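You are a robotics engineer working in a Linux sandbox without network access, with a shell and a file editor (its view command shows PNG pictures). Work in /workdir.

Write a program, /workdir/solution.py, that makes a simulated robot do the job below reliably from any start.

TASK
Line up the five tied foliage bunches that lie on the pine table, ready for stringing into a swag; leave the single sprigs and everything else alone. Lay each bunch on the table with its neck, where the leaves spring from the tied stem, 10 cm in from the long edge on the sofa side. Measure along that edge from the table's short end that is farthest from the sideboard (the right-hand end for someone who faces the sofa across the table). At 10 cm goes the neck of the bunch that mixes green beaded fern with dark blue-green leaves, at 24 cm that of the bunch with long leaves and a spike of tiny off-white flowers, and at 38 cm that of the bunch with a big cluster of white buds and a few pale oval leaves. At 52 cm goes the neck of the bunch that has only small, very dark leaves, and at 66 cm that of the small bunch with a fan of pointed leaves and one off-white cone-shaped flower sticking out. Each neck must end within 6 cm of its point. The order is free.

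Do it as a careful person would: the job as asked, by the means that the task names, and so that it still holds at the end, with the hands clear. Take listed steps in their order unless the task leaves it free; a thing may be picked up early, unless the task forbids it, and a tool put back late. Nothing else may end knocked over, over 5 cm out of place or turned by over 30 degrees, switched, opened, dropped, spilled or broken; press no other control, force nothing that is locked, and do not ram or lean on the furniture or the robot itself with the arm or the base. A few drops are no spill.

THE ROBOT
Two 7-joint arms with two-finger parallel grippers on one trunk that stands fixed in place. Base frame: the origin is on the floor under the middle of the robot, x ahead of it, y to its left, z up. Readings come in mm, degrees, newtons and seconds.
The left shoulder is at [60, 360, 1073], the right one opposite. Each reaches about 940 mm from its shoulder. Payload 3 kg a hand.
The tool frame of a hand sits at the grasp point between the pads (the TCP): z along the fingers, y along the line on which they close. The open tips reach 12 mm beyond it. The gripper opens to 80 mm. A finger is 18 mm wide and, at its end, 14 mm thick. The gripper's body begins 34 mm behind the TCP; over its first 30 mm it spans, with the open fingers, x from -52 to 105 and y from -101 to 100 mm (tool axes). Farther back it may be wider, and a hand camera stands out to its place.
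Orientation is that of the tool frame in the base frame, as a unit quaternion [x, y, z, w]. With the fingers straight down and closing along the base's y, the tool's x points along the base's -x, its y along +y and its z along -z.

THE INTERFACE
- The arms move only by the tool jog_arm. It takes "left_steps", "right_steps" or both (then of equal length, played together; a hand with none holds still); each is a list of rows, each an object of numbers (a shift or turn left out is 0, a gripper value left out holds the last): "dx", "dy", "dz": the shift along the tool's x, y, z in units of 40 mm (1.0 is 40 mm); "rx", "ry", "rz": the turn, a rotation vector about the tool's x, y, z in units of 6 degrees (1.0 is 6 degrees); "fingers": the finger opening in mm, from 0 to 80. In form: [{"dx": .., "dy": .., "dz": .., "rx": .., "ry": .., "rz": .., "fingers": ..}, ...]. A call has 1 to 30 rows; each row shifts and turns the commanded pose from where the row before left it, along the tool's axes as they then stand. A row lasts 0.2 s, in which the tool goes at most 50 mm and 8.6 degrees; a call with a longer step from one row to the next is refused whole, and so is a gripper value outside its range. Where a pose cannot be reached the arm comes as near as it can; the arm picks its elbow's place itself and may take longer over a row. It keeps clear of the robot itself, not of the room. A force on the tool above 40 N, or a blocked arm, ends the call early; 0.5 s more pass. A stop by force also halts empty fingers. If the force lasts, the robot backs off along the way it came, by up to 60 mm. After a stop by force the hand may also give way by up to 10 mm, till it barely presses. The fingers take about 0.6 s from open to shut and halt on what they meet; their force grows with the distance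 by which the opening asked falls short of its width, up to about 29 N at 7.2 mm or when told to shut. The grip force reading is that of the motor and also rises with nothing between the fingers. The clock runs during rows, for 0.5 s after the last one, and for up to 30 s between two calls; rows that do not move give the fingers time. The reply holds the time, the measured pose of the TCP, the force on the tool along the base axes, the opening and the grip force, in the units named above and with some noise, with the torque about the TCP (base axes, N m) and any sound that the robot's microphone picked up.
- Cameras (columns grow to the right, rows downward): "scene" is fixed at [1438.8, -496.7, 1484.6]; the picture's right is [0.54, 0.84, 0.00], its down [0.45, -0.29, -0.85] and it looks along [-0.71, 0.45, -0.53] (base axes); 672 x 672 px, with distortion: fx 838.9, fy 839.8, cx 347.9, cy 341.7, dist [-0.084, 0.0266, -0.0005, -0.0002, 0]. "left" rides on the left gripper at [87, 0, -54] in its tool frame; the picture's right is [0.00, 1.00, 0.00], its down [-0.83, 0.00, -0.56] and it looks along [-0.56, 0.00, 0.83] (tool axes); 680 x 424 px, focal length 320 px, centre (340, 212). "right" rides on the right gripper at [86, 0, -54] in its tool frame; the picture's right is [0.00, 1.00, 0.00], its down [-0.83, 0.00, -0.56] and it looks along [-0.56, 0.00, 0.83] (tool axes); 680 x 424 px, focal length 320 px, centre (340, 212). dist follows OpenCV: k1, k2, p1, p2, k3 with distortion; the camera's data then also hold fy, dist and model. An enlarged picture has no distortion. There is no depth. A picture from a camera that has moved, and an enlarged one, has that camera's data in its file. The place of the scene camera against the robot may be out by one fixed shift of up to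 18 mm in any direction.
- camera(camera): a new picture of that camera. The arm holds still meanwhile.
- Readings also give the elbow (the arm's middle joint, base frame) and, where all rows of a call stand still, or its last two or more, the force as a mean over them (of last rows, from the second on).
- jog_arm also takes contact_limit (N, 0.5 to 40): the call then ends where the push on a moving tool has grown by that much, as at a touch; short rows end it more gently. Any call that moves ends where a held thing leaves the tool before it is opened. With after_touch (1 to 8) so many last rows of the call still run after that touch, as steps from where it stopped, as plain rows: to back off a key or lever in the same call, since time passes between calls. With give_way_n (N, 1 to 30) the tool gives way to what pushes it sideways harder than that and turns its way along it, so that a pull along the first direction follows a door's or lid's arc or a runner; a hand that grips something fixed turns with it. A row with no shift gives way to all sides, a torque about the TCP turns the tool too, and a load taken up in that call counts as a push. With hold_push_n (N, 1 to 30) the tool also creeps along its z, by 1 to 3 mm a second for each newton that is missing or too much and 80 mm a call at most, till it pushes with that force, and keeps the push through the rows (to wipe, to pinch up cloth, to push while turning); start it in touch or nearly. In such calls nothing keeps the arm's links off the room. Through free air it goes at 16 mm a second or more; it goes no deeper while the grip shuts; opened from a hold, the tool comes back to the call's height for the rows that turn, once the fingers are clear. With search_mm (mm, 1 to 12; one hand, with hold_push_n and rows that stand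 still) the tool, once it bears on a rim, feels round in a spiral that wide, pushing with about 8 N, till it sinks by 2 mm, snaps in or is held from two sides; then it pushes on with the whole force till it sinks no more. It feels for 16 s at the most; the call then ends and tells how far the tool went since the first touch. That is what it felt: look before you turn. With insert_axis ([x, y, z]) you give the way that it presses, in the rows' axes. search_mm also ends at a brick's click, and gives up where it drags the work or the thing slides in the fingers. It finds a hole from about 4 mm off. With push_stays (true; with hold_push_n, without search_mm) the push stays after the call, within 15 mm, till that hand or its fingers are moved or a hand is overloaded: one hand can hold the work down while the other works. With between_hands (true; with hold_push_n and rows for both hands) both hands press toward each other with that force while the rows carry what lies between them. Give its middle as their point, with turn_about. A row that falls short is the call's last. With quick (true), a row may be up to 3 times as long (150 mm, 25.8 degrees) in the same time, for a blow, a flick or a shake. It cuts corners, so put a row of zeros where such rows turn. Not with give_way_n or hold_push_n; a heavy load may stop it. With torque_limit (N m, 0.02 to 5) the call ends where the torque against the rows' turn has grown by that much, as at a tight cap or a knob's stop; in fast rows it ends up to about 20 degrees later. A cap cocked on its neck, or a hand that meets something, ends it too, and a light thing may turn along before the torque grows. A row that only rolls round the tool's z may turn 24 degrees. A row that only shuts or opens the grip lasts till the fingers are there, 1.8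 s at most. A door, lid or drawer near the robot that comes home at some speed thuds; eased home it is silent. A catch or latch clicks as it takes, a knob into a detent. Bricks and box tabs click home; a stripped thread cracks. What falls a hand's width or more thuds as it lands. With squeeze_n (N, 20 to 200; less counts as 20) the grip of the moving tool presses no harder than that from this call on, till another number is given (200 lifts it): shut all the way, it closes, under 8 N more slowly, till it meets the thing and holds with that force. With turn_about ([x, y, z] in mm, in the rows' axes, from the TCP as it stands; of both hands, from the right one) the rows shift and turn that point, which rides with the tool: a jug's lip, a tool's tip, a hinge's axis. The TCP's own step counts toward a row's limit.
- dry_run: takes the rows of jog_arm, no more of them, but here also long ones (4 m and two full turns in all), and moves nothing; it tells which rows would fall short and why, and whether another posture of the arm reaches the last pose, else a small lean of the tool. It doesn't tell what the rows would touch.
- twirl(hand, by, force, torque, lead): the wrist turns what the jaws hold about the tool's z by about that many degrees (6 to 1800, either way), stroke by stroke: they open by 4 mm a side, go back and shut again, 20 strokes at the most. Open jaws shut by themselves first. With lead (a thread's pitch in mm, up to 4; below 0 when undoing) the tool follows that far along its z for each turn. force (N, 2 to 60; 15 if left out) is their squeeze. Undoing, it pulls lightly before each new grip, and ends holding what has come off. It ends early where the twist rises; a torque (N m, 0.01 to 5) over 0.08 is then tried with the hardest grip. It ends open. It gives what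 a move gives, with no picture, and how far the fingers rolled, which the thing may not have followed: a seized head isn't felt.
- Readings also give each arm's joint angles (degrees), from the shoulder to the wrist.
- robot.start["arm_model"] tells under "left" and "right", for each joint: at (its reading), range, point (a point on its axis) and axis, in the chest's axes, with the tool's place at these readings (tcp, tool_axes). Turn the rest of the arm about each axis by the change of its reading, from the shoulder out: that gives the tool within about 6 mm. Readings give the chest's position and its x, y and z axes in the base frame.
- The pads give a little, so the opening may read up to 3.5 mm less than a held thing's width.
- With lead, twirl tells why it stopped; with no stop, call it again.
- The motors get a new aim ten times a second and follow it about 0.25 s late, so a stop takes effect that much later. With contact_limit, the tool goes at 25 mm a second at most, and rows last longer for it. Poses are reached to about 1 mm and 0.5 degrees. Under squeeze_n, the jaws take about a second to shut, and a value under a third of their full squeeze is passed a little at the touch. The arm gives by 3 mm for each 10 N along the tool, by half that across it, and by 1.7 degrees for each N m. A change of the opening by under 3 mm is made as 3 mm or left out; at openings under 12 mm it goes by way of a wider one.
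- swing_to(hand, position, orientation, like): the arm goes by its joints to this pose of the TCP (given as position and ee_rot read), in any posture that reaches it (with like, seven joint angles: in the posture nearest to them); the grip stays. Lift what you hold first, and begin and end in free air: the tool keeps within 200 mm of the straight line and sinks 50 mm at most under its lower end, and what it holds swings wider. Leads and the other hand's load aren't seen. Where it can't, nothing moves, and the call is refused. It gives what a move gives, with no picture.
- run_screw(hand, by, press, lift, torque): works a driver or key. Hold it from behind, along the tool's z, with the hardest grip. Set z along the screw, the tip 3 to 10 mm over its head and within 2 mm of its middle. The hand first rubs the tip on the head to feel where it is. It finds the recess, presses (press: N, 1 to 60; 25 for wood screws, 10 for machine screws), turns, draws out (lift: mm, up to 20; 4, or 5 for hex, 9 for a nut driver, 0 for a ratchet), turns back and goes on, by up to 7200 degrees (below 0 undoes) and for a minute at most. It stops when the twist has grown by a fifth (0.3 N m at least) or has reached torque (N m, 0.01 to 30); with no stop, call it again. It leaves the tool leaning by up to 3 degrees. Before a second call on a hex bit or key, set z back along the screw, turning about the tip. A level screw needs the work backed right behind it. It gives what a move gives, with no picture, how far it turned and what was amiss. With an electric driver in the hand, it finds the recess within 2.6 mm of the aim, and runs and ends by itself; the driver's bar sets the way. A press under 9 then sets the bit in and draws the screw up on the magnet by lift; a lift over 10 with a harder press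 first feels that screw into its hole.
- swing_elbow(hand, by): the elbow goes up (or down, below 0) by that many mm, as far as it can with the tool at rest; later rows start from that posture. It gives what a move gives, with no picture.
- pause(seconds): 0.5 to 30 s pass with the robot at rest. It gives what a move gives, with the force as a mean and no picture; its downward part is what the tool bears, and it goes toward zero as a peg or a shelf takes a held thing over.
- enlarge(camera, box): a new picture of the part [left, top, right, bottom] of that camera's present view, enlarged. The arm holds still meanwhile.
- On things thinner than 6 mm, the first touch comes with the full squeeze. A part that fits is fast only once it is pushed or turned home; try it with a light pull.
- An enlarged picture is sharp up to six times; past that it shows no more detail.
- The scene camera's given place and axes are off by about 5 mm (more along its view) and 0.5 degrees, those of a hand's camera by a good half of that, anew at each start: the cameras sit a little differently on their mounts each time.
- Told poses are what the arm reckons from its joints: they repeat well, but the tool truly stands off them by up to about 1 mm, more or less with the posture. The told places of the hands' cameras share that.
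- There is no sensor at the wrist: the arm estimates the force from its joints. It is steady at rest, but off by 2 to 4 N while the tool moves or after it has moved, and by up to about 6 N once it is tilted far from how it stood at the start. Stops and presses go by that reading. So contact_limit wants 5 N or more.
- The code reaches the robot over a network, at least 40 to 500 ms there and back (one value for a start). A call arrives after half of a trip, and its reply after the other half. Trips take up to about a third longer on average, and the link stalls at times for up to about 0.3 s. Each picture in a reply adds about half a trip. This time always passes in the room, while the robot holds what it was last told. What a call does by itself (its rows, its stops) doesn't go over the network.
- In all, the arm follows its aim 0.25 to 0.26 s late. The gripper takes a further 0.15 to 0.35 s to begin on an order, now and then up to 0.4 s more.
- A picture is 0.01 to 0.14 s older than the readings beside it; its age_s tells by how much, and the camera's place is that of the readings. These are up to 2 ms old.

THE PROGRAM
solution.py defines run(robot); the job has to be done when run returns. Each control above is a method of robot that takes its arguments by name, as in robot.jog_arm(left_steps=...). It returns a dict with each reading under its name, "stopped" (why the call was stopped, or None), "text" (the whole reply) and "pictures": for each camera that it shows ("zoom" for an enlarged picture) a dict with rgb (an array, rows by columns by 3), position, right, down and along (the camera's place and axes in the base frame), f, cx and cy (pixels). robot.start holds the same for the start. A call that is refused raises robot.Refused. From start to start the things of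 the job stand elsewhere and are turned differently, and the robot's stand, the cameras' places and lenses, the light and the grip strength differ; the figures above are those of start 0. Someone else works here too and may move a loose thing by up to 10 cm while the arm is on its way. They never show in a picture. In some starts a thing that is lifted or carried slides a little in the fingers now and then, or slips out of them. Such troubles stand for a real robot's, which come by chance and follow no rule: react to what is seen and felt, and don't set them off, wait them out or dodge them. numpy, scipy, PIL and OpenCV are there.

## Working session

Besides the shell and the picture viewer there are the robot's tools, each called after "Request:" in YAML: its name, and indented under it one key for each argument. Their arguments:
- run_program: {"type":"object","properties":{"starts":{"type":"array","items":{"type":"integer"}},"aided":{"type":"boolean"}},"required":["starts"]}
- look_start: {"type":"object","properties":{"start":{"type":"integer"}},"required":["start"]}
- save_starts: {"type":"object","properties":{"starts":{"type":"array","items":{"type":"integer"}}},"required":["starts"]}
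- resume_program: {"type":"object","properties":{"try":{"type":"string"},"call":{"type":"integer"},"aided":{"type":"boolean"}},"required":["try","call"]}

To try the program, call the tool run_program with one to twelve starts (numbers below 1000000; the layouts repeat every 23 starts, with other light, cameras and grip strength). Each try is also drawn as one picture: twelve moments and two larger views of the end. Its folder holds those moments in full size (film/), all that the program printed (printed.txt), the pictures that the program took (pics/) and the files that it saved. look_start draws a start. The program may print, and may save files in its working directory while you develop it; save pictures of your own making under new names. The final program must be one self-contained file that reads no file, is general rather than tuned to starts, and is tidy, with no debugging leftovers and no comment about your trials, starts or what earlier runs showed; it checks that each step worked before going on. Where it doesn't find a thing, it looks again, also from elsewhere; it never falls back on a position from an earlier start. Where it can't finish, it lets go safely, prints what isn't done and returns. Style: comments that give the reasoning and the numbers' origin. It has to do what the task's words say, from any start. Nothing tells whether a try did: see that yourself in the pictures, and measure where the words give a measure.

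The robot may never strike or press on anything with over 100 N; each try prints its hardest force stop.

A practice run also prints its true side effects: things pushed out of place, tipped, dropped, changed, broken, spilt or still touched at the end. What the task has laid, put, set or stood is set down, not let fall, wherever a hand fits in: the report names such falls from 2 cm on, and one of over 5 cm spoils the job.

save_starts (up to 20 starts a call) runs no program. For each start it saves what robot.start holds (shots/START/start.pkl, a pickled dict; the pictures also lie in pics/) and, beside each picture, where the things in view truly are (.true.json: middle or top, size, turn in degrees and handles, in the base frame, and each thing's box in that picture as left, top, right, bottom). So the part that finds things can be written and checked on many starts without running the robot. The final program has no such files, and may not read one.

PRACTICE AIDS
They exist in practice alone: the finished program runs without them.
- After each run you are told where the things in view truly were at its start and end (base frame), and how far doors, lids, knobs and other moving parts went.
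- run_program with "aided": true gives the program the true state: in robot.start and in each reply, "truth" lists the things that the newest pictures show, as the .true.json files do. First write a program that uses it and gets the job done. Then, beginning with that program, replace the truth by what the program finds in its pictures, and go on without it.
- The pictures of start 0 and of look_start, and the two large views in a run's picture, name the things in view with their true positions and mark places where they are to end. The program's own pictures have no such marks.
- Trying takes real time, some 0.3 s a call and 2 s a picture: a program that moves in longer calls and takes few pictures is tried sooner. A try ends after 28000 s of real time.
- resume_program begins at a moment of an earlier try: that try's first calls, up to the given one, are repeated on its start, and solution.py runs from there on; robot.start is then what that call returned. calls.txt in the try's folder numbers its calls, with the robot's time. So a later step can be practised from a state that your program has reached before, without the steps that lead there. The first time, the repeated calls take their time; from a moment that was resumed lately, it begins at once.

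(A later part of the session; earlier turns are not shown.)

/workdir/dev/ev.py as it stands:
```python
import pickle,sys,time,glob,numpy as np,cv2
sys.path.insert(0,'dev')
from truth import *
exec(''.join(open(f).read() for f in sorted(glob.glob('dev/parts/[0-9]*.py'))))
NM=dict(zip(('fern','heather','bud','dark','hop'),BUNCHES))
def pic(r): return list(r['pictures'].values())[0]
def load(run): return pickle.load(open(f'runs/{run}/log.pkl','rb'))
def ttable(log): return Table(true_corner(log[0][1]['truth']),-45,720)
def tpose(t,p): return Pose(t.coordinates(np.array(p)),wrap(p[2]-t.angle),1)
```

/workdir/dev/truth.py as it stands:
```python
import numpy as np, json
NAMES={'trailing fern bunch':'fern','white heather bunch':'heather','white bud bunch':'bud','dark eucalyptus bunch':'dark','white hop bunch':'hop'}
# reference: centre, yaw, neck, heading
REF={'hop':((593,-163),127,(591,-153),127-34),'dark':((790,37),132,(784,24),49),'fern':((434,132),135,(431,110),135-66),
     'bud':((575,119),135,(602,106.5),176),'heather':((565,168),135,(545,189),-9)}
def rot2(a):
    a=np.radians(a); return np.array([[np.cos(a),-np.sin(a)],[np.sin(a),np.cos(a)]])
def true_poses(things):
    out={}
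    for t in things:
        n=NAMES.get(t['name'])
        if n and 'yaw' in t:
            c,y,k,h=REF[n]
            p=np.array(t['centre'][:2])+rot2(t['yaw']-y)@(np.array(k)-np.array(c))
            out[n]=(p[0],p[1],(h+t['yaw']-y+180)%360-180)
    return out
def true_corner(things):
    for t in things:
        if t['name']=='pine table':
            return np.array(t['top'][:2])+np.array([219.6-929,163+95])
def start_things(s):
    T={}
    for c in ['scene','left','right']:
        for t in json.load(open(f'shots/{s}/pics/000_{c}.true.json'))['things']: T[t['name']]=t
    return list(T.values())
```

```bash
cd /workdir && wc -l solution.py dev/parts/*.py && cmp solution.py dev/good_030.py && echo same && cat dev/parts/5_plan.py
```

```text
  1240 solution.py
   167 dev/parts/1_head.py
   137 dev/parts/2_bunches.py
   265 dev/parts/3_vision.py
   152 dev/parts/4_arm.py
   251 dev/parts/5_plan.py
   268 dev/parts/6_job.py
  2480 total
same
# ---------------------------------------------------------------- choosing a move

# A way to hold a stem: the fingers close across it, with the camera behind the stem (flip 0) or
# over the leaves (flip 180). A lean gains up to 3 mm of reach a degree, but it lowers one side of
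# the hand. The pitches are those that keep it above the bunch's own leaves and the table.
Hold = namedtuple('Hold', 'arm flip pitch')
PITCHES = {0: range(-12, 13, 6), 180: range(0, 31, 6)}
# From the grip: where a hand that leans steeply comes lower than other bunches' leaves.
LOW_SIDE = patch((-110, -100), (-30, 100), 20)
# The three kinds of move. A target is a Pose; start and end are the fingertips' table points.
Carry = namedtuple('Carry', 'bunch hold target')
Sweep = namedtuple('Sweep', 'bunch hold start end')
Drag = namedtuple('Drag', 'bunch hold start end')


class Planner:
    """Chooses the next move from one survey. Costs are in rough, common units of nuisance."""

    def __init__(self, table, survey, arms, arm_in_use, history, fallen):
        self.table, self.poses, self.litter = table, survey.poses, Crowd(survey.litter)
        self.arms, self.arm_in_use, self.history, self.fallen = arms, arm_in_use, history, fallen
        self.tried = Counter((move.bunch, way) for move in history
                             for way in (type(move), move.hold))
        self.holds = [Hold(arm, flip, pitch) for arm in arms
                      for flip in PITCHES for pitch in PITCHES[flip]]
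        self.bodies = {bunch: pose.place(bunch.body) for bunch, pose in self.poses.items()}
        self.others = {bunch: Crowd(*(body for other, body in self.bodies.items()
                                      if other is not bunch)) for bunch in self.poses}
        self.waiting = [bunch for bunch in self.poses if not self.in_place(bunch)]

    def in_place(self, bunch):
        pose = self.poses[bunch]
        miss = np.linalg.norm(pose.neck - bunch.goal)
        if self.tried[bunch, Carry] >= 4:       # Stop fussing once it is safely within bounds.
            return miss < TOLERANCE - 20
        if bunch in self.fallen and self.ready(bunch):      # It is to be laid, not let fall.
            return False
        # A few millimetres are not worth the risk of picking up twine with the stem.
        near = TOLERANCE - 20 if self.littered(bunch, pose) else SETTLED
        return miss < near and abs(wrap(pose.heading - UPRIGHT)) < 40

    def finished(self):
        return len(self.poses) == len(BUNCHES) and not self.waiting

    def next_move(self):
        """The best move now, or None if nothing helps."""
        on_top = [bunch for bunch in self.waiting if not self.buried(bunch)]
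        ready = [bunch for bunch in self.waiting if self.ready(bunch)]
        top_ready = [bunch for bunch in on_top if bunch in ready]
        top_stuck = [bunch for bunch in on_top if bunch not in ready]
        # From the surest kind of move to the last resort.
        for moves, bunches in ((self.carries_home, top_ready), (self.sweeps, top_stuck),
                               (self.carries_home, ready), (self.carries_aside, top_ready),
                               (self.drags, top_stuck), (self.carries_aside, ready),
                               (partial(self.carries_home, overlap=np.inf), self.waiting)):
            options = [option for bunch in bunches for option in moves(bunch) if option[0] < np.inf]
            if options:
                return min(options, key=lambda option: option[0])[1]
        return None

    def buried(self, bunch):
        """Where two bunches overlap, the one with the higher leaves lies on top and goes first.

        If that one gets nowhere in several moves, the other has its turn.
        """
        def rank(one):
            return sum(self.tried[one, kind] for kind in (Carry, Sweep, Drag)) // 5, -one.height

        here = Crowd(self.bodies[bunch], self.poses[bunch].place(bunch.finger_room))
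        return any(rank(other) < rank(bunch) and here.hits(self.bodies[other], CELL) > 2
                   for other in self.waiting)

    def strain(self, bunch, hold, pose):
        position = self.table.point(pose.place([-bunch.grip, 0]), tip_drop(hold.pitch))
        if abs(hold.pitch) > hold.arm.most_lean(position):
            return np.inf
        return hold.arm.strain(position, self.table.angle + pose.heading + hold.flip, hold.pitch)

    def least_strain(self, bunch, pose):
        return min(self.strain(bunch, hold, pose) for hold in self.holds)

    def crowding(self, bunch, pose):
        """How many points of the fingers' room other bunches take up."""
        return self.others[bunch].hits(pose.place(bunch.finger_room), CELL)

    def littered(self, bunch, pose):
        """Twine within the fingers' room would be pinched with the stem and carried off."""
        return self.litter.hits(pose.place(bunch.finger_room), 3)

    def ready(self, bunch):
        """Whether the stem can be taken as it lies.

        The survey can't tell a leaf just inside the fingers' room from one just outside. So
        each clearing move earns the bunch a try, and the fingers' landing decides.
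        """
        pose = self.poses[bunch]
        cleared = self.tried[bunch, Sweep] + self.tried[bunch, Drag] > self.tried[bunch, Carry]
        return (self.least_strain(bunch, pose) <= 1 and not self.littered(bunch, pose)
                and self.crowding(bunch, pose) <= (30 if cleared else 3))

    def hold_cost(self, bunch, hold):
        """Rather stay with the same arm, upright, and vary what has been tried before."""
        return (3 * (hold.arm is not self.arm_in_use) + hold.flip / 180 + abs(hold.pitch) / 6
                + 2 * self.tried[bunch, hold])

    def carry_costs(self, bunch, start, target):
        """(cost, hold) for each hold that gets the bunch from one pose to the other."""
        middle = bunch.leaves.mean(axis=0)
        for hold in self.holds:
            strains = [self.strain(bunch, hold, pose) for pose in (start, target)]
            if max(strains) > 1:
                continue
            first, last = (hold.arm.wound(self.table.point(pose.place([-bunch.grip, 0])),
                                          self.table.angle + pose.heading + hold.flip)
                           for pose in (start, target))
            way = [Pose(start.neck + t * (target.neck - start.neck),
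                        start.heading + t * (last - first), start.side)
                   for t in np.linspace(0.2, 0.8, 4)]
            # All of the way has to be in reach, and a bunch that slips has to land on the table.
            if all(self.strain(bunch, hold, pose) <= 1.1 and pose.place(middle).min() > 15
                   for pose in way):
                cost = 2 * sum(strains) + abs(last - first) / 90 + self.hold_cost(bunch, hold)
                for pose in () if -6 <= hold.pitch <= 12 else (start, target):
                    cost += self.others[bunch].hits(pose.place(LOW_SIDE - [bunch.grip, 0]), 10)
                yield cost, hold

    def later_goals(self, bunch):
        """The room that the other waiting bunches will need."""
        return Crowd(*(other.goal_pose(self.poses[other].side).place(other.body)
                       for other in self.waiting if other is not bunch))

    def carries_home(self, bunch, overlap=3):
        """Carries to the bunch's point that lay at most so many of its cells on other bunches."""
        start, later = self.poses[bunch], self.later_goals(bunch)
        stems = Crowd(*(self.poses[other].place(other.finger_room)
                        for other in self.waiting if other is not bunch))
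        for lean, shift in product(range(-20, 21, 10), ((0, 0), (12, 0), (-12, 0), (0, -12))):
            target = Pose(bunch.goal + shift, UPRIGHT + lean, start.side)
            body = target.place(bunch.body)
            hits = (self.others[bunch].hits(body, CELL) + stems.hits(body, 2 * CELL)
                    + 5 * self.crowding(bunch, target))
            if hits <= overlap:
                untidy = abs(lean) / 4 + np.hypot(*shift) / 3 + hits + later.hits(body, CELL) / 3
                for cost, hold in self.carry_costs(bunch, start, target):
                    yield untidy + cost, Carry(bunch, hold, target)

    def carries_aside(self, bunch):
        """Carries to a free spot, for the other arm to take over or to make way for a bunch."""
        start, later = self.poses[bunch], self.later_goals(bunch)
        goal = bunch.goal_pose(start.side)
        in_the_way = (later.hits(self.bodies[bunch], CELL)
                      + self.others[bunch].hits(self.bodies[bunch], CELL) > 2)
        if not in_the_way and any(self.carry_costs(bunch, start, goal)):
            return
        spots = []
        for neck, heading in product(patch((100, 100), (700, 380), 40), range(0, 181, 45)):
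            spot = Pose(neck, heading, start.side)
            body = spot.place(bunch.body)
            room = np.vstack([body, spot.place(bunch.finger_room * [1, 1.5])])
            if room.min() > 20 and not self.others[bunch].hits(room, 15):
                spots.append((later.hits(body, CELL) / 10 + self.litter.hits(room, 8) / 3
                              + np.linalg.norm(neck - bunch.goal) / 40, spot))
        for awkward, spot in sorted(spots, key=lambda item: item[0]):
            onward = [cost for cost, _ in self.carry_costs(bunch, spot, goal)]
            for cost, hold in self.carry_costs(bunch, start, spot) if onward else ():
                yield awkward + cost + min(onward), Carry(bunch, hold, spot)

    def sweeps(self, bunch):
        """Shut fingers land behind the stem's tip and push the neighbour's leaves aside."""
        pose = self.poses[bunch]
        # Sweeping gets two chances, and two more after each drag.
        chances = 2 + 2 * self.tried[bunch, Drag]
        if not self.crowding(bunch, pose) or self.tried[bunch, Sweep] >= chances:
            return
        half = np.array([FINGER_WIDTH / 2, FINGER_THICKNESS])
        fingers = patch(-half, half)
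        behind = -(bunch.stem.length + FINGER_WIDTH / 2 + 7)       # 7: the survey's error.
        for free_side, hold in product((1, -1), self.holds):
            # The stroke ends with the fingers' far face 10 mm beyond the room that a grasp needs.
            start, end = np.array([behind, 30 * free_side]), np.array([behind, -22 * free_side])
            stroke = pose.place(np.vstack([fingers + stop for stop in np.linspace(start, end, 3)]))
            # The arm stands as if it held a bunch that lay that much farther back.
            as_if = pose._replace(neck=pose.place([behind + bunch.grip, 0]))
            strain = self.strain(bunch, hold, as_if)
            if (strain < 0.8 and not self.others[bunch].hits(pose.place(fingers + start), CELL)
                    and self.others[bunch].hits(stroke, CELL) and not self.litter.hits(stroke, 3)):
                yield (2 * strain + self.hold_cost(bunch, hold),
                       Sweep(bunch, hold, pose.place(start), pose.place(end)))

    def hook_hold(self, bunch, point):
        """The most upright hold in which shut fingers reach a point, or None.

        They lean toward the shoulder, which adds up to 80 mm of reach. As no close-up will move
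        this aim, it may use part of the margin that a grasp keeps.
        """
        for pitch, arm, skew in product((0, 15, 30), self.arms, (0, -20, 20)):
            position = self.table.point(point, LEAF_HEIGHT + tip_drop(pitch))
            yaw = bearing(arm.shoulder - position) + skew if pitch else arm.easy_yaw(position)
            if pitch <= arm.most_lean(position) and arm.strain(position, yaw, pitch) < 1.15:
                return Hold(arm, yaw - self.table.angle - self.poses[bunch].heading, pitch)
        return None

    def drags(self, bunch):
        """Shut fingers come down behind the leaves and draw the bunch to a better place."""
        earlier = [move.start for move in self.history if isinstance(move, Drag)]
        if len(earlier) >= MAX_MOVES // 3:      # Keep most of the moves for carrying.
            return
        pose = self.poses[bunch]
        leaves = pose.place(bunch.leaves)
        middle = leaves.mean(axis=0)
        for direction, aside in product(range(0, 360, 15), range(-30, 31, 10)):
            axes = turn(direction)
            depths, offsets = ((leaves - middle) @ axes).T
            lane = depths[np.abs(offsets - aside) < FINGER_THICKNESS]
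            if len(lane) < 40:      # Under 35 mm of leaves ahead would slip past the fingers.
                continue
            # Land behind the leaves or, if that is too far, on the slope of their last third.
            for depth in np.arange(lane.min() - FINGER_THICKNESS, np.percentile(lane, 33), 4):
                start = middle + axes @ [depth, aside]
                hold = self.hook_hold(bunch, start)
                if hold is not None:
                    break
            else:
                continue
            # Where a drag has left the bunch lying, the next one should begin elsewhere.
            doubt = max(0, depth - lane.min()) / 5 + 3 * Crowd(*earlier).hits([start], 12)
            for length in (45, 70, 95):
                end = start + length * axes[:, 0]
                if self.hook_hold(bunch, end) is not None:
                    yield (doubt + length / 50 + self.drag_cost(bunch, hold, start, end, aside),
                           Drag(bunch, hold, start, end))

    def drag_cost(self, bunch, hold, start, end, aside):
        """How badly a drag would leave the bunch, and what it would disturb on the way."""
        pose = self.poses[bunch]
        middle = pose.place(bunch.leaves.mean(axis=0))
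        # Pushed off its middle, a bunch turns as well; it rests some 45 mm round that middle.
        shift = (end - start) * 45 ** 2 / (45 ** 2 + aside ** 2)
        swing = -np.degrees(np.linalg.norm(shift) * aside / 45 ** 2)
        way = [Pose(middle + t * shift + turn(t * swing) @ (pose.neck - middle),
                    pose.heading + t * swing, pose.side) for t in (0.25, 0.5, 0.75, 1)]
        after = way[-1]
        if (middle + shift).min() < 60 or after.neck.min() < 30:        # Too near an edge.
            return np.inf
        swept = np.vstack([step.place(bunch.body) for step in way])
        strain = self.least_strain(bunch, after)
        return (5 * strain + 20 * max(0, strain - 0.7) + abs(swing) / 5
                + self.crowding(bunch, after) / 3 + self.littered(bunch, after)
                + self.litter.hits(swept, 8) / 4
                + self.others[bunch].hits(after.place(bunch.body), 10) / 5
                + 5 * self.others[bunch].hits(np.linspace(start, end, 4), 20))
```

View /workdir/dev/v.png

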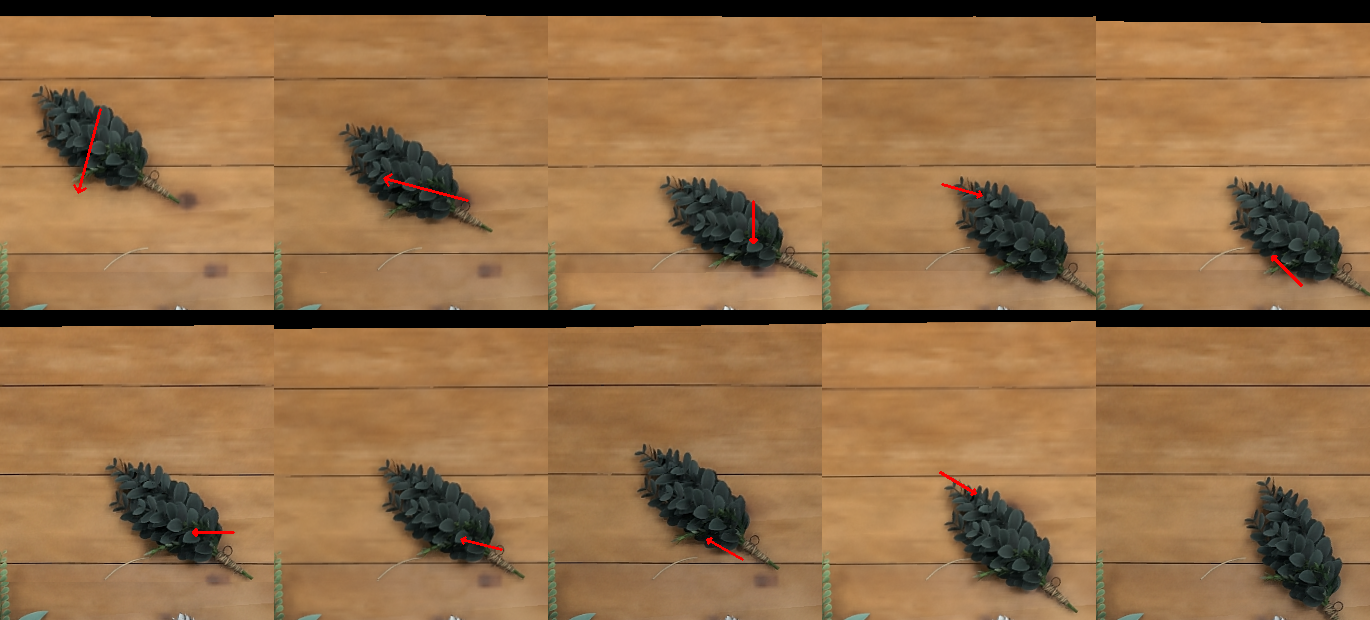

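```bash
cd /workdir && cat runs/030_start1023/printed.txt | head -60; cat dev/t12.py; cat dev/t6.py
```

```text
Carry: cone flower bunch, right arm
Sweep: white bud bunch, right arm
Carry: white bud bunch, right arm
Carry: fern bunch, right arm
Carry: flower spike bunch, right arm
Drag: dark leaf bunch, left arm
Drag: dark leaf bunch, left arm
Drag: dark leaf bunch, left arm
Drag: dark leaf bunch, left arm
Drag: dark leaf bunch, right arm
Drag: dark leaf bunch, left arm
  That did not work: the left arm fell short of its aim
Drag: dark leaf bunch, right arm
  That did not work: the right arm fell short of its aim
Drag: dark leaf bunch, left arm
Drag: dark leaf bunch, right arm
Carry: dark leaf bunch, right arm
Done: the neck of the fern bunch is 4 mm from its point
Done: the neck of the flower spike bunch is 2 mm from its point
Done: the neck of the white bud bunch is 4 mm from its point
Done: the neck of the dark leaf bunch is 0 mm from its point
Done: the neck of the cone flower bunch is 3 mm from its point
"""replay surveys of an unaided run from its pics, show the dark bunch and the planned drag"""
import sys,glob,json,pickle,numpy as np
exec(open('dev/final.py').read()); exec(open('dev/truth.py').read())
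d=sys.argv[1]; s=int(d.split('start')[-1])%23
t=Table(true_corner(start_things(s)),-45,720)
def load(f):
    j=json.load(open(f[:-4]+'.json')); p={k:np.array(v) if isinstance(v,list) else v for k,v in j.items()}; p['rgb']=cv2.imread(f)[:,:,::-1]; return p
Z=sorted(glob.glob(d+'/pics/*zoom.png'))
print(json.load(open(Z[0][:-4]+'.json')).keys(),len(Z))
class R: pass
r=R(); r.start=pickle.load(open(f'shots/{s}/start.pkl','rb')); arms=[Arm(r,'left'),Arm(r,'right')]; hist=[]; D=BUNCHES[3]; ims=[]
for i in range(0,len(Z),4):
    if i<4*int(sys.argv[2]): continue
    pics=[load(f) for f in Z[i:i+4]]; sv=Survey(t,pics,np.empty((0,2)))
    pl=Planner(t,sv,arms,arms[0],hist,set()); m=pl.next_move(); p=sv.poses.get(D)
    print(i//4,p.neck.round(),round(p.heading),'strain %.2f'%pl.least_strain(D,p),type(m).__name__,end=' ')
    if type(m) is Drag:
        hist.append(m); print(m.hold.arm.side,m.hold.pitch,((m.start-p.neck)@turn(p.heading)).round(),'dir',round(wrap(bearing(m.end-m.start))),round(np.linalg.norm(m.end-m.start)),end='')
    print()
    lo=np.array((420,220)); uv=grid(lo,lo+(300,340),1.1); out=np.zeros(uv.shape[:2]+(3,),np.uint8)
    for q in pics:
        c,r_,_=project(q,t.point(uv,13)); h,w=q['rgb'].shape[:2]; ok=(c>1)&(c<w-1)&(r_>1)&(r_<h-1)
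        out[ok]=cv2.remap(np.ascontiguousarray(q['rgb']),c.astype(np.float32),r_.astype(np.float32),1)[ok]
    if type(m) is Drag: cv2.arrowedLine(out,*[tuple(map(int,(x-lo)/1.1)) for x in (m.start,m.end)],(255,0,0),2)
    ims.append(out[::-1,:,::-1])
while len(ims)%5: ims.append(0*ims[0])
cv2.imwrite('dev/v.png',np.vstack([np.hstack(ims[i:i+5]) for i in range(0,len(ims),5)][:2]))
exec(open('dev/ev.py').read())
import motion
assert np.allclose(tool_rotation(40,20).as_matrix(),motion.tool_rotation(40,20).as_matrix())
class R: pass
tw=np.vstack([np.linspace(a,b,20) for a,b in (((323,13),(388,55)),((388,55),(398,138)),((398,138),(352,171)),((536,268),(586,293)))])
for s in range(23):
    r=R(); r.start=pickle.load(open(f'shots/{s}/start.pkl','rb')); th=start_things(s); t=Table(true_corner(th),-45,720)
    sv=R(); sv.poses={NM[n]:tpose(t,p) for n,p in true_poses(th).items()}; sv.litter=tw
    arms=[Arm(r,'left'),Arm(r,'right')]; arm=arms[0]; tried=[]; o=[]; t0=time.time(); inv={v:k for k,v in NM.items()}
    for i in range(15):
        pl=Planner(t,sv,arms,arm,tried,set()); m=pl.next_move()
        if m is None: break
        tried.append(m); arm=m.hold.arm; x='%s:%s'%(inv[m.bunch][:2],arm.side[0])
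        if type(m) is Carry:
            sv.poses[m.bunch]=m.target; x+='%s%s'%('F' if m.hold.flip else '',m.hold.pitch or '')
            if (m.target.neck!=m.bunch.goal).any() or m.target.heading!=90: x+='(%d,%d,%d)'%(*m.target.neck,m.target.heading)
        elif type(m) is Sweep:
            x+='SW'; h=sv.poses[NM['heather']]
            if inv[m.bunch]=='bud': sv.poses[NM['heather']]=h._replace(heading=h.heading+13)
        else:
            p=sv.poses[m.bunch]; d=m.end-m.start; mid=p.place(m.bunch.leaves.mean(0)); a=((m.start-mid)@turn(bearing(d)))[1]; sh=d*45**2/(45**2+a*a); sw=-np.degrees(np.linalg.norm(sh)*a/45**2)
            x+='DR[p%d at(%d,%d) dir%d L%d sw%d]'%(m.hold.pitch,*((m.start-p.neck)@turn(p.heading)),wrap(bearing(d)-p.heading),np.linalg.norm(d),sw); sv.poses[m.bunch]=Pose(mid+sh+turn(sw)@(p.neck-mid),p.heading+sw,1)
        o.append(x)
    print(s,' '.join(o),'' if not pl.waiting else 'LEFT','%.0fs'%(time.time()-t0))
```

```bash
cd /workdir && cat dev/parts/6_job.py; cat dev/parts/4_arm.py
```

```text
# ---------------------------------------------------------------- the job

class Job:
    # Camera places in front of the robot from which to look down for the table's corner.
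    OVERVIEWS = ((480, 120, 1180), (480, -10, 1180), (400, 250, 1180), (400, -120, 1180))
    # Where on the table the camera stands for a survey. From the first place, 440 mm up, four
    # enlarged parts cover the whole line and all that lies in reach behind it.
    STATIONS = ((370, 100), (560, 180), (180, 180))
    STEM_FOUND = 0.55       # Of 1: more than a stick, a tip or a ring alone can score (0.4).

    def __init__(self, robot):
        self.robot = robot
        self.arms = [Arm(robot, 'left'), Arm(robot, 'right')]
        self.table = self.survey = None
        self.tables = {}        # As each arm has felt it: their readings are each 1 mm out.
        self.litter = np.empty((0, 2))
        self.sightings = []
        self.history = []       # The moves begun so far.
        self.fallen = set()     # Bunches that were picked up and have not been set down.
        self.retries = Counter()        # Of an arm's calibration, and of a bunch's close-up.
        self.setbacks = 0       # Moves that have failed in a row.
        self.holding = False

    # -- getting about

    def height(self):
        """Of the fingertips above the table."""
        return self.arm.position[2] - tip_drop(self.arm.pitch) - self.table.top

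    def above(self, uv, height):
        """The TCP's position with the fingertips at this height over a table point."""
        return self.table.point(uv, height + tip_drop(self.arm.pitch))

    def straight_to(self, height):
        return self.arm.position + [0, 0, height - self.height()]

    def rise(self):
        """Straight up, and slowly while the fingers are still among leaves."""
        if self.table is None:
            return
        for height, step in ((CLOSE_UP, 15), (HOVER, 40)):
            if self.height() < height - 5:
                self.arm.glide(self.straight_to(height), self.arm.yaw, self.arm.pitch, step)

    def withdraw(self):
        """Leave the table with an empty hand, however the last move has ended."""
        if self.holding:
            self.set_down()
        self.rise()
        if self.arm.tangled:
            self.arm.park()

    def use(self, arm):
        """Only one arm is over the table at a time."""
        self.rise()
        for other in self.arms:
            if other is not arm:
                other.park()
        self.arm, self.table = arm, self.tables.get(arm, self.table)

    def approach(self, hold, heading, uv, height, fingers):
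        """Come down from above to a height that is still clear of all leaves."""
        self.use(hold.arm)
        position = self.table.point(uv, HOVER + tip_drop(hold.pitch))
        yaw = self.arm.wound(position, self.table.angle + heading + hold.flip)
        self.arm.travel(position, yaw, hold.pitch, fingers)
        self.arm.move(self.above(uv, height), step=30)

    # -- looking

    def find_table(self):
        self.use(self.arm)
        for place in self.OVERVIEWS:
            try:
                self.withdraw()
                self.arm.aim_camera(np.array(place), 0, CAMERA_TILT)
                picture = self.arm.look()
                sighting = sight_corner(picture)
            except Trouble:
                continue
            if sighting is not None:
                self.sightings.append((picture['position'], *sighting))
                for earlier in self.sightings[:-1]:
                    self.table = triangulate_table([earlier, self.sightings[-1]])
                    if self.table is not None:
                        self.sightings = [earlier, self.sightings[-1]]
                        return
        raise Trouble("the table's corner was not found")

    def look_round(self):
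        """Survey the table: from further places if a bunch is missing or moves keep failing."""
        self.withdraw()
        pictures = []
        for count in range(len(self.STATIONS)):
            station = self.STATIONS[(self.setbacks // 2 + count) % len(self.STATIONS)]
            for pitch in (0, 25):       # The far half, then the near half.
                self.arm.aim_camera(self.table.point(station, 440), self.table.angle + 90, pitch)
                pictures += [self.arm.look([left, 0, left + 450, FINGER_ROW]) for left in (230, 0)]
            self.survey = Survey(self.table, pictures, self.litter)
            if len(self.survey.poses) == len(BUNCHES):
                self.litter = self.survey.litter        # No unrecognised bunch is among it.
                return

    def calibrate(self, arm):
        """Touch a bare spot for the table's height, and check the camera on the fingertips.

        A grasp has to be right to about 3 mm, which the camera's told place alone is not.
        """
        things = Crowd(self.survey.litter,
                       *(pose.place(bunch.body) for bunch, pose in self.survey.poses.items()))

        def merit(uv):
            position = self.table.point(uv)
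            return min(things.gaps(uv), 110) - 100 * arm.strain(position, arm.easy_yaw(position), 0)

        spots = sorted(patch((100, 80), (660, 440), 40), key=merit, reverse=True)
        spot = spots[2 * self.retries[arm] % 10]
        self.retries[arm] += 1
        heading = arm.easy_yaw(self.table.point(spot)) - self.table.angle
        # The height from two pictures may be out by 15 mm.
        self.approach(Hold(arm, 0, 0), heading, spot, 55, OPENING)
        if not arm.feel(self.above(spot, -20)) or self.height() > 20:
            raise Trouble('the fingers did not meet the table where it should be')
        top = self.table.top + self.height()
        arm.move(self.straight_to(self.height() + 15))
        picture = arm.look()
        seen = fingertip_pixel(picture)
        if seen is None:
            raise Trouble('the spot for the touch was not bare')
        *told, depth = project(picture, arm.position + arm.rotation.apply(FINGERTIP_EDGE))
        arm.camera_shift = (told - seen) * depth / picture['f']
        corner = np.mean([eye + ray * (eye[2] - top) for eye, ray, _ in self.sightings], axis=0)
        self.table = self.tables[arm] = Table(corner[:2], self.table.angle, top)

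    # -- the three moves

    def grasp(self, bunch, hold):
        """Take the stem just behind the wire loop, with the fingertips down on the table."""
        pose = self.survey.poses[bunch]
        landing = pose.place([-bunch.grip - SLIDE_IN, 0])
        self.approach(hold, pose.heading, landing, CLOSE_UP, OPENING)
        arm = self.arm
        score, seen = fit_stem(self.table, arm.look(), bunch, pose)
        if score > self.STEM_FOUND:
            pose = seen
        elif self.retries[bunch] < 3:       # After that it is hidden, not gone.
            self.retries[bunch] += 1
            raise Trouble('its stem is not where the survey showed it')
        yaw = arm.yaw + wrap(self.table.angle + pose.heading + hold.flip - arm.yaw)
        # A finger that lands on the loop stops 2 to 4 mm high; then try again farther back. If
        # moves keep failing, the table's height may be what is wrong, so allow a little more.
        highest = 1.6 + 0.5 * min(self.setbacks, 3)
        for back in (bunch.grip, bunch.grip + SLIDE_IN):
            landing = pose.place([-back - SLIDE_IN, 0])
            arm.move(self.straight_to(CLOSE_UP))
            arm.move(self.above(landing, CLOSE_UP), yaw)
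            # Aim well into the table: only a stop by touch takes the pressure off again.
            arm.feel(self.above(landing, -6), step=2)
            if self.height() < highest:
                break
        else:
            raise Trouble('the fingers landed on something')
        # Pads that press on the table jam as they close, so slide in a little above it.
        level = max(self.height(), 0) + 0.5
        arm.glide(self.straight_to(level), yaw, hold.pitch, 2)
        arm.glide(self.above(pose.place([-back, 0]), level), yaw, hold.pitch, 2)
        self.holding = True
        arm.set_fingers(0)
        # The pads give, so a stem may read thinner; a loop or leaves add 5 mm or more.
        if not 0.4 * bunch.pinch < arm.opening < bunch.pinch + 4:
            raise Trouble(f'the fingers closed to {arm.opening:.0f} mm, not on the bare stem')

    def set_down(self):
        """Lower what the hand holds until it rests, and only then open."""
        for _ in range(2):      # Drooping leaves may meet the table first.
            if self.arm.opening > 1 and self.height() > 3:
                self.arm.feel(self.straight_to(0.5), step=4)
        # Open no wider than needed, so as not to push twine or leaves about.
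        self.arm.set_fingers(min(self.arm.opening + 12, 80))
        self.holding = False

    def carry(self, bunch, hold, target):
        """Take a bunch by its stem, carry it low over the table and lay it at the target."""
        self.grasp(bunch, hold)
        self.fallen.add(bunch)
        arm = self.arm
        site = target.place([-bunch.grip, 0])
        yaw = arm.wound(self.table.point(site), self.table.angle + target.heading + hold.flip)
        arm.move(self.straight_to(CARRY), step=9)
        arm.move(self.above(site, CARRY), yaw, step=30)
        if arm.opening < 0.4 * bunch.pinch:
            raise Trouble('it slipped out of the fingers')
        self.set_down()
        self.fallen.discard(bunch)
        # Back away from the loop before rising, or a finger could hook it.
        away = self.above(target.place([-bunch.grip - SLIDE_IN, 0]), self.height() + 0.5)
        arm.glide(away, arm.yaw, arm.pitch, 4)

    def sweep(self, bunch, hold, start, end):
        """Push a neighbour's leaves away from the stem with the side of the shut fingers."""
        self.approach(hold, self.survey.poses[bunch].heading, start, CLOSE_UP, 0)
        # 3 mm over the table the fingers catch every leaf, yet pass over twine.
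        self.arm.feel(self.above(start, 3), step=4)
        if self.height() > 7:
            raise Trouble('the fingers landed on something')
        self.arm.feel(self.above(end, 3), step=5)
        # Ease off the leaves, so that they don't ride up with the fingers.
        ease = self.above(start, 3) - self.arm.position
        self.arm.feel(self.arm.position + ease * 5 / max(np.linalg.norm(ease), 5), step=5)

    def drag(self, bunch, hold, start, end):
        """Hook the shut fingers behind the leaves and draw the bunch over the table."""
        self.approach(hold, self.survey.poses[bunch].heading, start, CLOSE_UP + 10, 0)
        # A leaning hand stays higher, so that its low side clears the leaves.
        lowest = 3 + hold.pitch / 3
        self.arm.feel(self.above(start, lowest), step=3)
        # Fingers that rest on leaves press by another millimetre, about 3 N, to keep their hold.
        self.arm.feel(self.above(end, max(self.height() - 1, lowest)), 5, force=2 * TOUCH_FORCE)

    # -- putting it together

    def work(self):
        self.find_table()
        actions = {Carry: self.carry, Sweep: self.sweep, Drag: self.drag}
        for _ in range(MAX_MOVES):
            try:
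                self.look_round()
                planner = Planner(self.table, self.survey, self.arms, self.arm,
                                  self.history, self.fallen)
                move = planner.next_move()
                if move is None:
                    # Before giving up, see the table from each station.
                    if planner.finished() or self.setbacks >= 2 * len(self.STATIONS):
                        return
                    raise Trouble('no useful move was seen')
                if move.hold.arm not in self.tables:
                    self.calibrate(move.hold.arm)
                    continue
                print(f'{type(move).__name__}: {move.bunch.name}, {move.hold.arm.side} arm')
                self.history.append(move)
                actions[type(move)](*move)
                self.setbacks = 0
            except (Trouble, self.robot.Refused) as trouble:
                print(f'  That did not work: {trouble}')
                self.setbacks += 1
        self.look_round()

    def report(self):
        poses = self.survey.poses if self.survey else {}
        for bunch in BUNCHES:
            if bunch not in poses:
                print(f'NOT DONE: the {bunch.name} was not found')
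                continue
            miss = np.linalg.norm(poses[bunch].neck - bunch.goal)
            verdict = 'Done' if miss < TOLERANCE else 'NOT DONE'
            print(f'{verdict}: the neck of the {bunch.name} is {miss:.0f} mm from its point')


def run(robot):
    job = Job(robot)
    try:
        job.work()
    except (Trouble, robot.Refused) as trouble:
        print(f'Stopped: {trouble}')
        with suppress(Trouble, robot.Refused):
            job.withdraw()
    job.report()
# ---------------------------------------------------------------- moving

def tool_rotation(yaw, pitch):
    """Fingers down, the camera looking toward yaw, and the hand leaning that way by pitch."""
    return Rotation.from_euler('ZY', [yaw, 180 + pitch], degrees=True)


def tip_drop(pitch):
    """How far the lowest edge of a fingertip lies under the TCP."""
    return turn(abs(pitch))[:, 0] @ [TIP_BEYOND, FINGER_WIDTH / 2]


class Arm:
    # From the arm model: the wrist lies 207 mm behind the TCP and 88 mm off the tool's axis, and
    # a straight arm spans 718 mm to it. The last joint turns about 155 degrees either way from
    # its middle. Strain starts at the first figure of a pair and is 1 at the second.
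    WRIST_BACK, WRIST_OFF = 207, 88
    STRETCH = (660, 705)
    TWIST = (100, 145)

    def __init__(self, robot, side):
        self.robot, self.side, self.sign = robot, side, 1 if side == 'left' else -1
        self.shoulder = np.array([60, 360 * self.sign, 1073])
        self.camera_shift = None        # Along the picture's right and down, once measured.
        self.yaw = 0.0                  # Counted on past 180, as the wrist winds up.
        self.tangled = False            # It has fallen short, so a joint may be at its end.
        self.rest = np.array([380, 560 * self.sign, 1050])      # High up at the robot's side.
        self.note(robot.start)

    def note(self, reply):
        self.position = np.array(reply[self.side + '_position'], float)
        self.rotation = Rotation.from_quat(reply[self.side + '_ee_rot'])
        axes = self.rotation.as_matrix()
        self.yaw += wrap(bearing(axes[:2, 1]) - 90 - self.yaw)
        self.pitch = np.degrees(np.arctan2(axes[2, 0], -axes[2, 2]))
        self.opening = reply[self.side + '_grip_width']
        self.stopped = reply['stopped']

    def easy_yaw(self, position):
        """The yaw at which the last joint is in the middle of its range."""
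        return bearing(position - self.shoulder) - 45 * self.sign

    def wound(self, position, yaw):
        """The turn of that yaw which lies within the last joint's range."""
        return self.easy_yaw(position) + wrap(yaw - self.easy_yaw(position))

    def most_lean(self, position):
        """Near the shoulder the forearm is steep, and a leaning hand would come into line with
        it, where the wrist flips over. This keeps 30 degrees between them at table height."""
        return max(0, (np.linalg.norm((position - self.shoulder)[:2]) - 500) / 9)

    def strain(self, position, yaw, pitch):
        """0 for an easy pose, 1 at the limit of what the arm surely reaches, more beyond."""
        lean = turn(pitch)[:, 0]
        back = np.append(lean[1] * turn(yaw)[:, 0], lean[0])
        span = self.shoulder - position - self.WRIST_BACK * back
        along = span @ back
        stretch = np.hypot(np.linalg.norm(span - along * back) - self.WRIST_OFF, along)
        twist = abs(wrap(yaw - self.easy_yaw(position)))
        return max(0, *((value - easy) / (limit - easy) for value, (easy, limit)
                        in ((stretch, self.STRETCH), (twist, self.TWIST))))

    def glide(self, position, yaw, pitch, step, fingers=None, **options):
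        """Go straight from the measured pose, by step mm and 7 degrees a row at most."""
        way = position - self.position
        skew = (tool_rotation(self.yaw, self.pitch).inv() * self.rotation).as_rotvec()
        angle = np.hypot(yaw - self.yaw, pitch - self.pitch) + np.degrees(np.linalg.norm(skew))
        count = int(np.ceil(max(1, np.linalg.norm(way) / step, angle / 7)))
        rows, before = [], self.rotation
        for *angles, rest in np.linspace((self.yaw, self.pitch, 1), (yaw, pitch, 0), count + 1)[1:]:
            after = tool_rotation(*angles) * Rotation.from_rotvec(rest * skew)
            values = [*before.inv().apply(way / count) / 40,
                      *(before.inv() * after).as_rotvec(degrees=True) / 6]
            rows.append(dict(zip(('dx', 'dy', 'dz', 'rx', 'ry', 'rz'), map(float, values))))
            before = after
        if fingers is not None:
            rows[0]['fingers'] = fingers
        # 25 rows turn by less than 180 degrees, so the count of the yaw stays unambiguous.
        for first in range(0, count, 25):
            self.note(self.robot.jog_arm(**{self.side + '_steps': rows[first:first + 25]},
                                         **options))
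            if self.stopped:
                break

    def move(self, position, yaw=None, pitch=None, fingers=None, step=45):
        """A move that is meant to meet nothing."""
        yaw, pitch = self.yaw if yaw is None else yaw, self.pitch if pitch is None else pitch
        for _ in range(2):      # The arm may lag at the end of a long, fast move.
            self.glide(position, yaw, pitch, step, fingers)
            if self.stopped:
                raise Trouble(self.stopped)
            if np.linalg.norm(position - self.position) < 3 and abs(yaw - self.yaw) < 3:
                return
        self.tangled = True
        raise Trouble(f'the {self.side} arm fell short of its aim')

    def within_reach(self, position, yaw, pitch):
        """The place itself, or the next one toward the shoulder that the arm reaches with ease."""
        inward = np.append(turn(bearing(self.shoulder - position))[:, 0], 0)
        places = [position + back * inward for back in range(0, 300, 20)]
        return min(places, key=lambda place: max(0.8, self.strain(place, yaw, pitch)))

    def travel(self, position, yaw, pitch, fingers=None):
        """A long move high over the table.

        A leaning hand that swings round carries the wrist out of reach, so it turns upright.
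        """
        if abs(yaw - self.yaw) > 20:
            if abs(self.pitch) > 3:
                self.move(self.within_reach(self.position, self.yaw, 0), self.yaw, 0)
            if abs(pitch) > 3:
                self.move(self.within_reach(position, yaw, 0), yaw, 0, fingers)
        self.move(position, yaw, pitch, fingers)

    def feel(self, position, step=2.5, force=TOUCH_FORCE):
        """A slow move that ends where it meets something. Tells whether it did."""
        self.glide(position, self.yaw, self.pitch, step, contact_limit=force)
        return bool(self.stopped)

    def set_fingers(self, opening):
        self.note(self.robot.jog_arm(**{self.side + '_steps': [{'fingers': float(opening)}]}))

    def look(self, box=None):
        """A picture, or an enlarged part of one, with the camera's place corrected."""
        if box is None:
            picture = dict(self.robot.camera(camera=self.side)['pictures'][self.side])
        else:
            picture = dict(self.robot.enlarge(camera=self.side, box=box)['pictures']['zoom'])
        if self.camera_shift is not None:
            axes = np.array([picture['right'], picture['down']])
            picture['position'] = picture['position'] + self.camera_shift @ axes
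        return picture

    def aim_camera(self, position, yaw, pitch):
        """Bring the camera to a place, or as near to it as the arm reaches with ease."""
        position = position - tool_rotation(yaw, pitch).apply(CAMERA_MOUNT)
        position = self.within_reach(position, yaw, pitch)
        self.travel(position, self.wound(position, yaw), pitch, fingers=80)

    def park(self):
        """Wait out of the other arm's way and view; a tangled arm regains its first posture."""
        if self.tangled:
            self.tangled = False
            self.note(self.robot.swing_to(
                hand=self.side, position=self.rest.tolist(),
                orientation=tool_rotation(0, 0).as_quat().tolist(),
                like=[float(angle) for angle in self.robot.start[self.side + '_joint angles']]))
            self.yaw = wrap(self.yaw)
        elif np.linalg.norm(self.rest - self.position) > 20:
            self.travel(self.rest, 0, 0)
```

```bash
cd /workdir; cat dev/build.sh; ls dev; cat dev/ver.py
```

```text
#!/bin/sh
cd /workdir
cat dev/parts/[0-9]*.py > dev/final.py
if [ "$1" = dev ]; then cat dev/final.py dev/truth.py dev/wrap.py > solution.py; else cp dev/final.py solution.py; fi
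python3 -m py_compile solution.py
a.png
b.png
build.sh
chk.py
col.py
common.py
dbg1.py
dbg2.py
dbg3.py
e.py
ev.py
exp1.py
exphead.py
final.py
fits.pkl
good_025.py
good_030.py
inject.py
m0.png
m1.png
m2.png
m3.png
mkbunch.py
mktpl.py
montage.py
motion.py
o.png
parts
sub.py
t1.py
t10.py
t11.py
t12.py
t2.py
t3.py
t4.py
t5.py
t6.py
t7.py
t8.py
t9.py
tpl.pkl
truth.py
v.png
v1.py
v2.py
ver.py
wrap.py
import sys; exec(open('dev/truth.py').read())
G={'hop':660,'dark':520,'bud':380,'fern':100,'heather':240}
INV={v:k for k,v in NAMES.items()}
def ver(s,top,*ends):
    "ends: hop, dark, bud, fern, heather as (x,y,yaw)"
    c=np.array(top)+[-709.4,258]
    P=true_poses([dict(name=INV[n],centre=e[:2],yaw=e[2]) for n,e in zip(G,ends)])
    print(s,*['%s %.0f'%(n,np.linalg.norm(np.array(P[n][:2])-(c+rot2(-45)@[G[n],100]))) for n in G])
```

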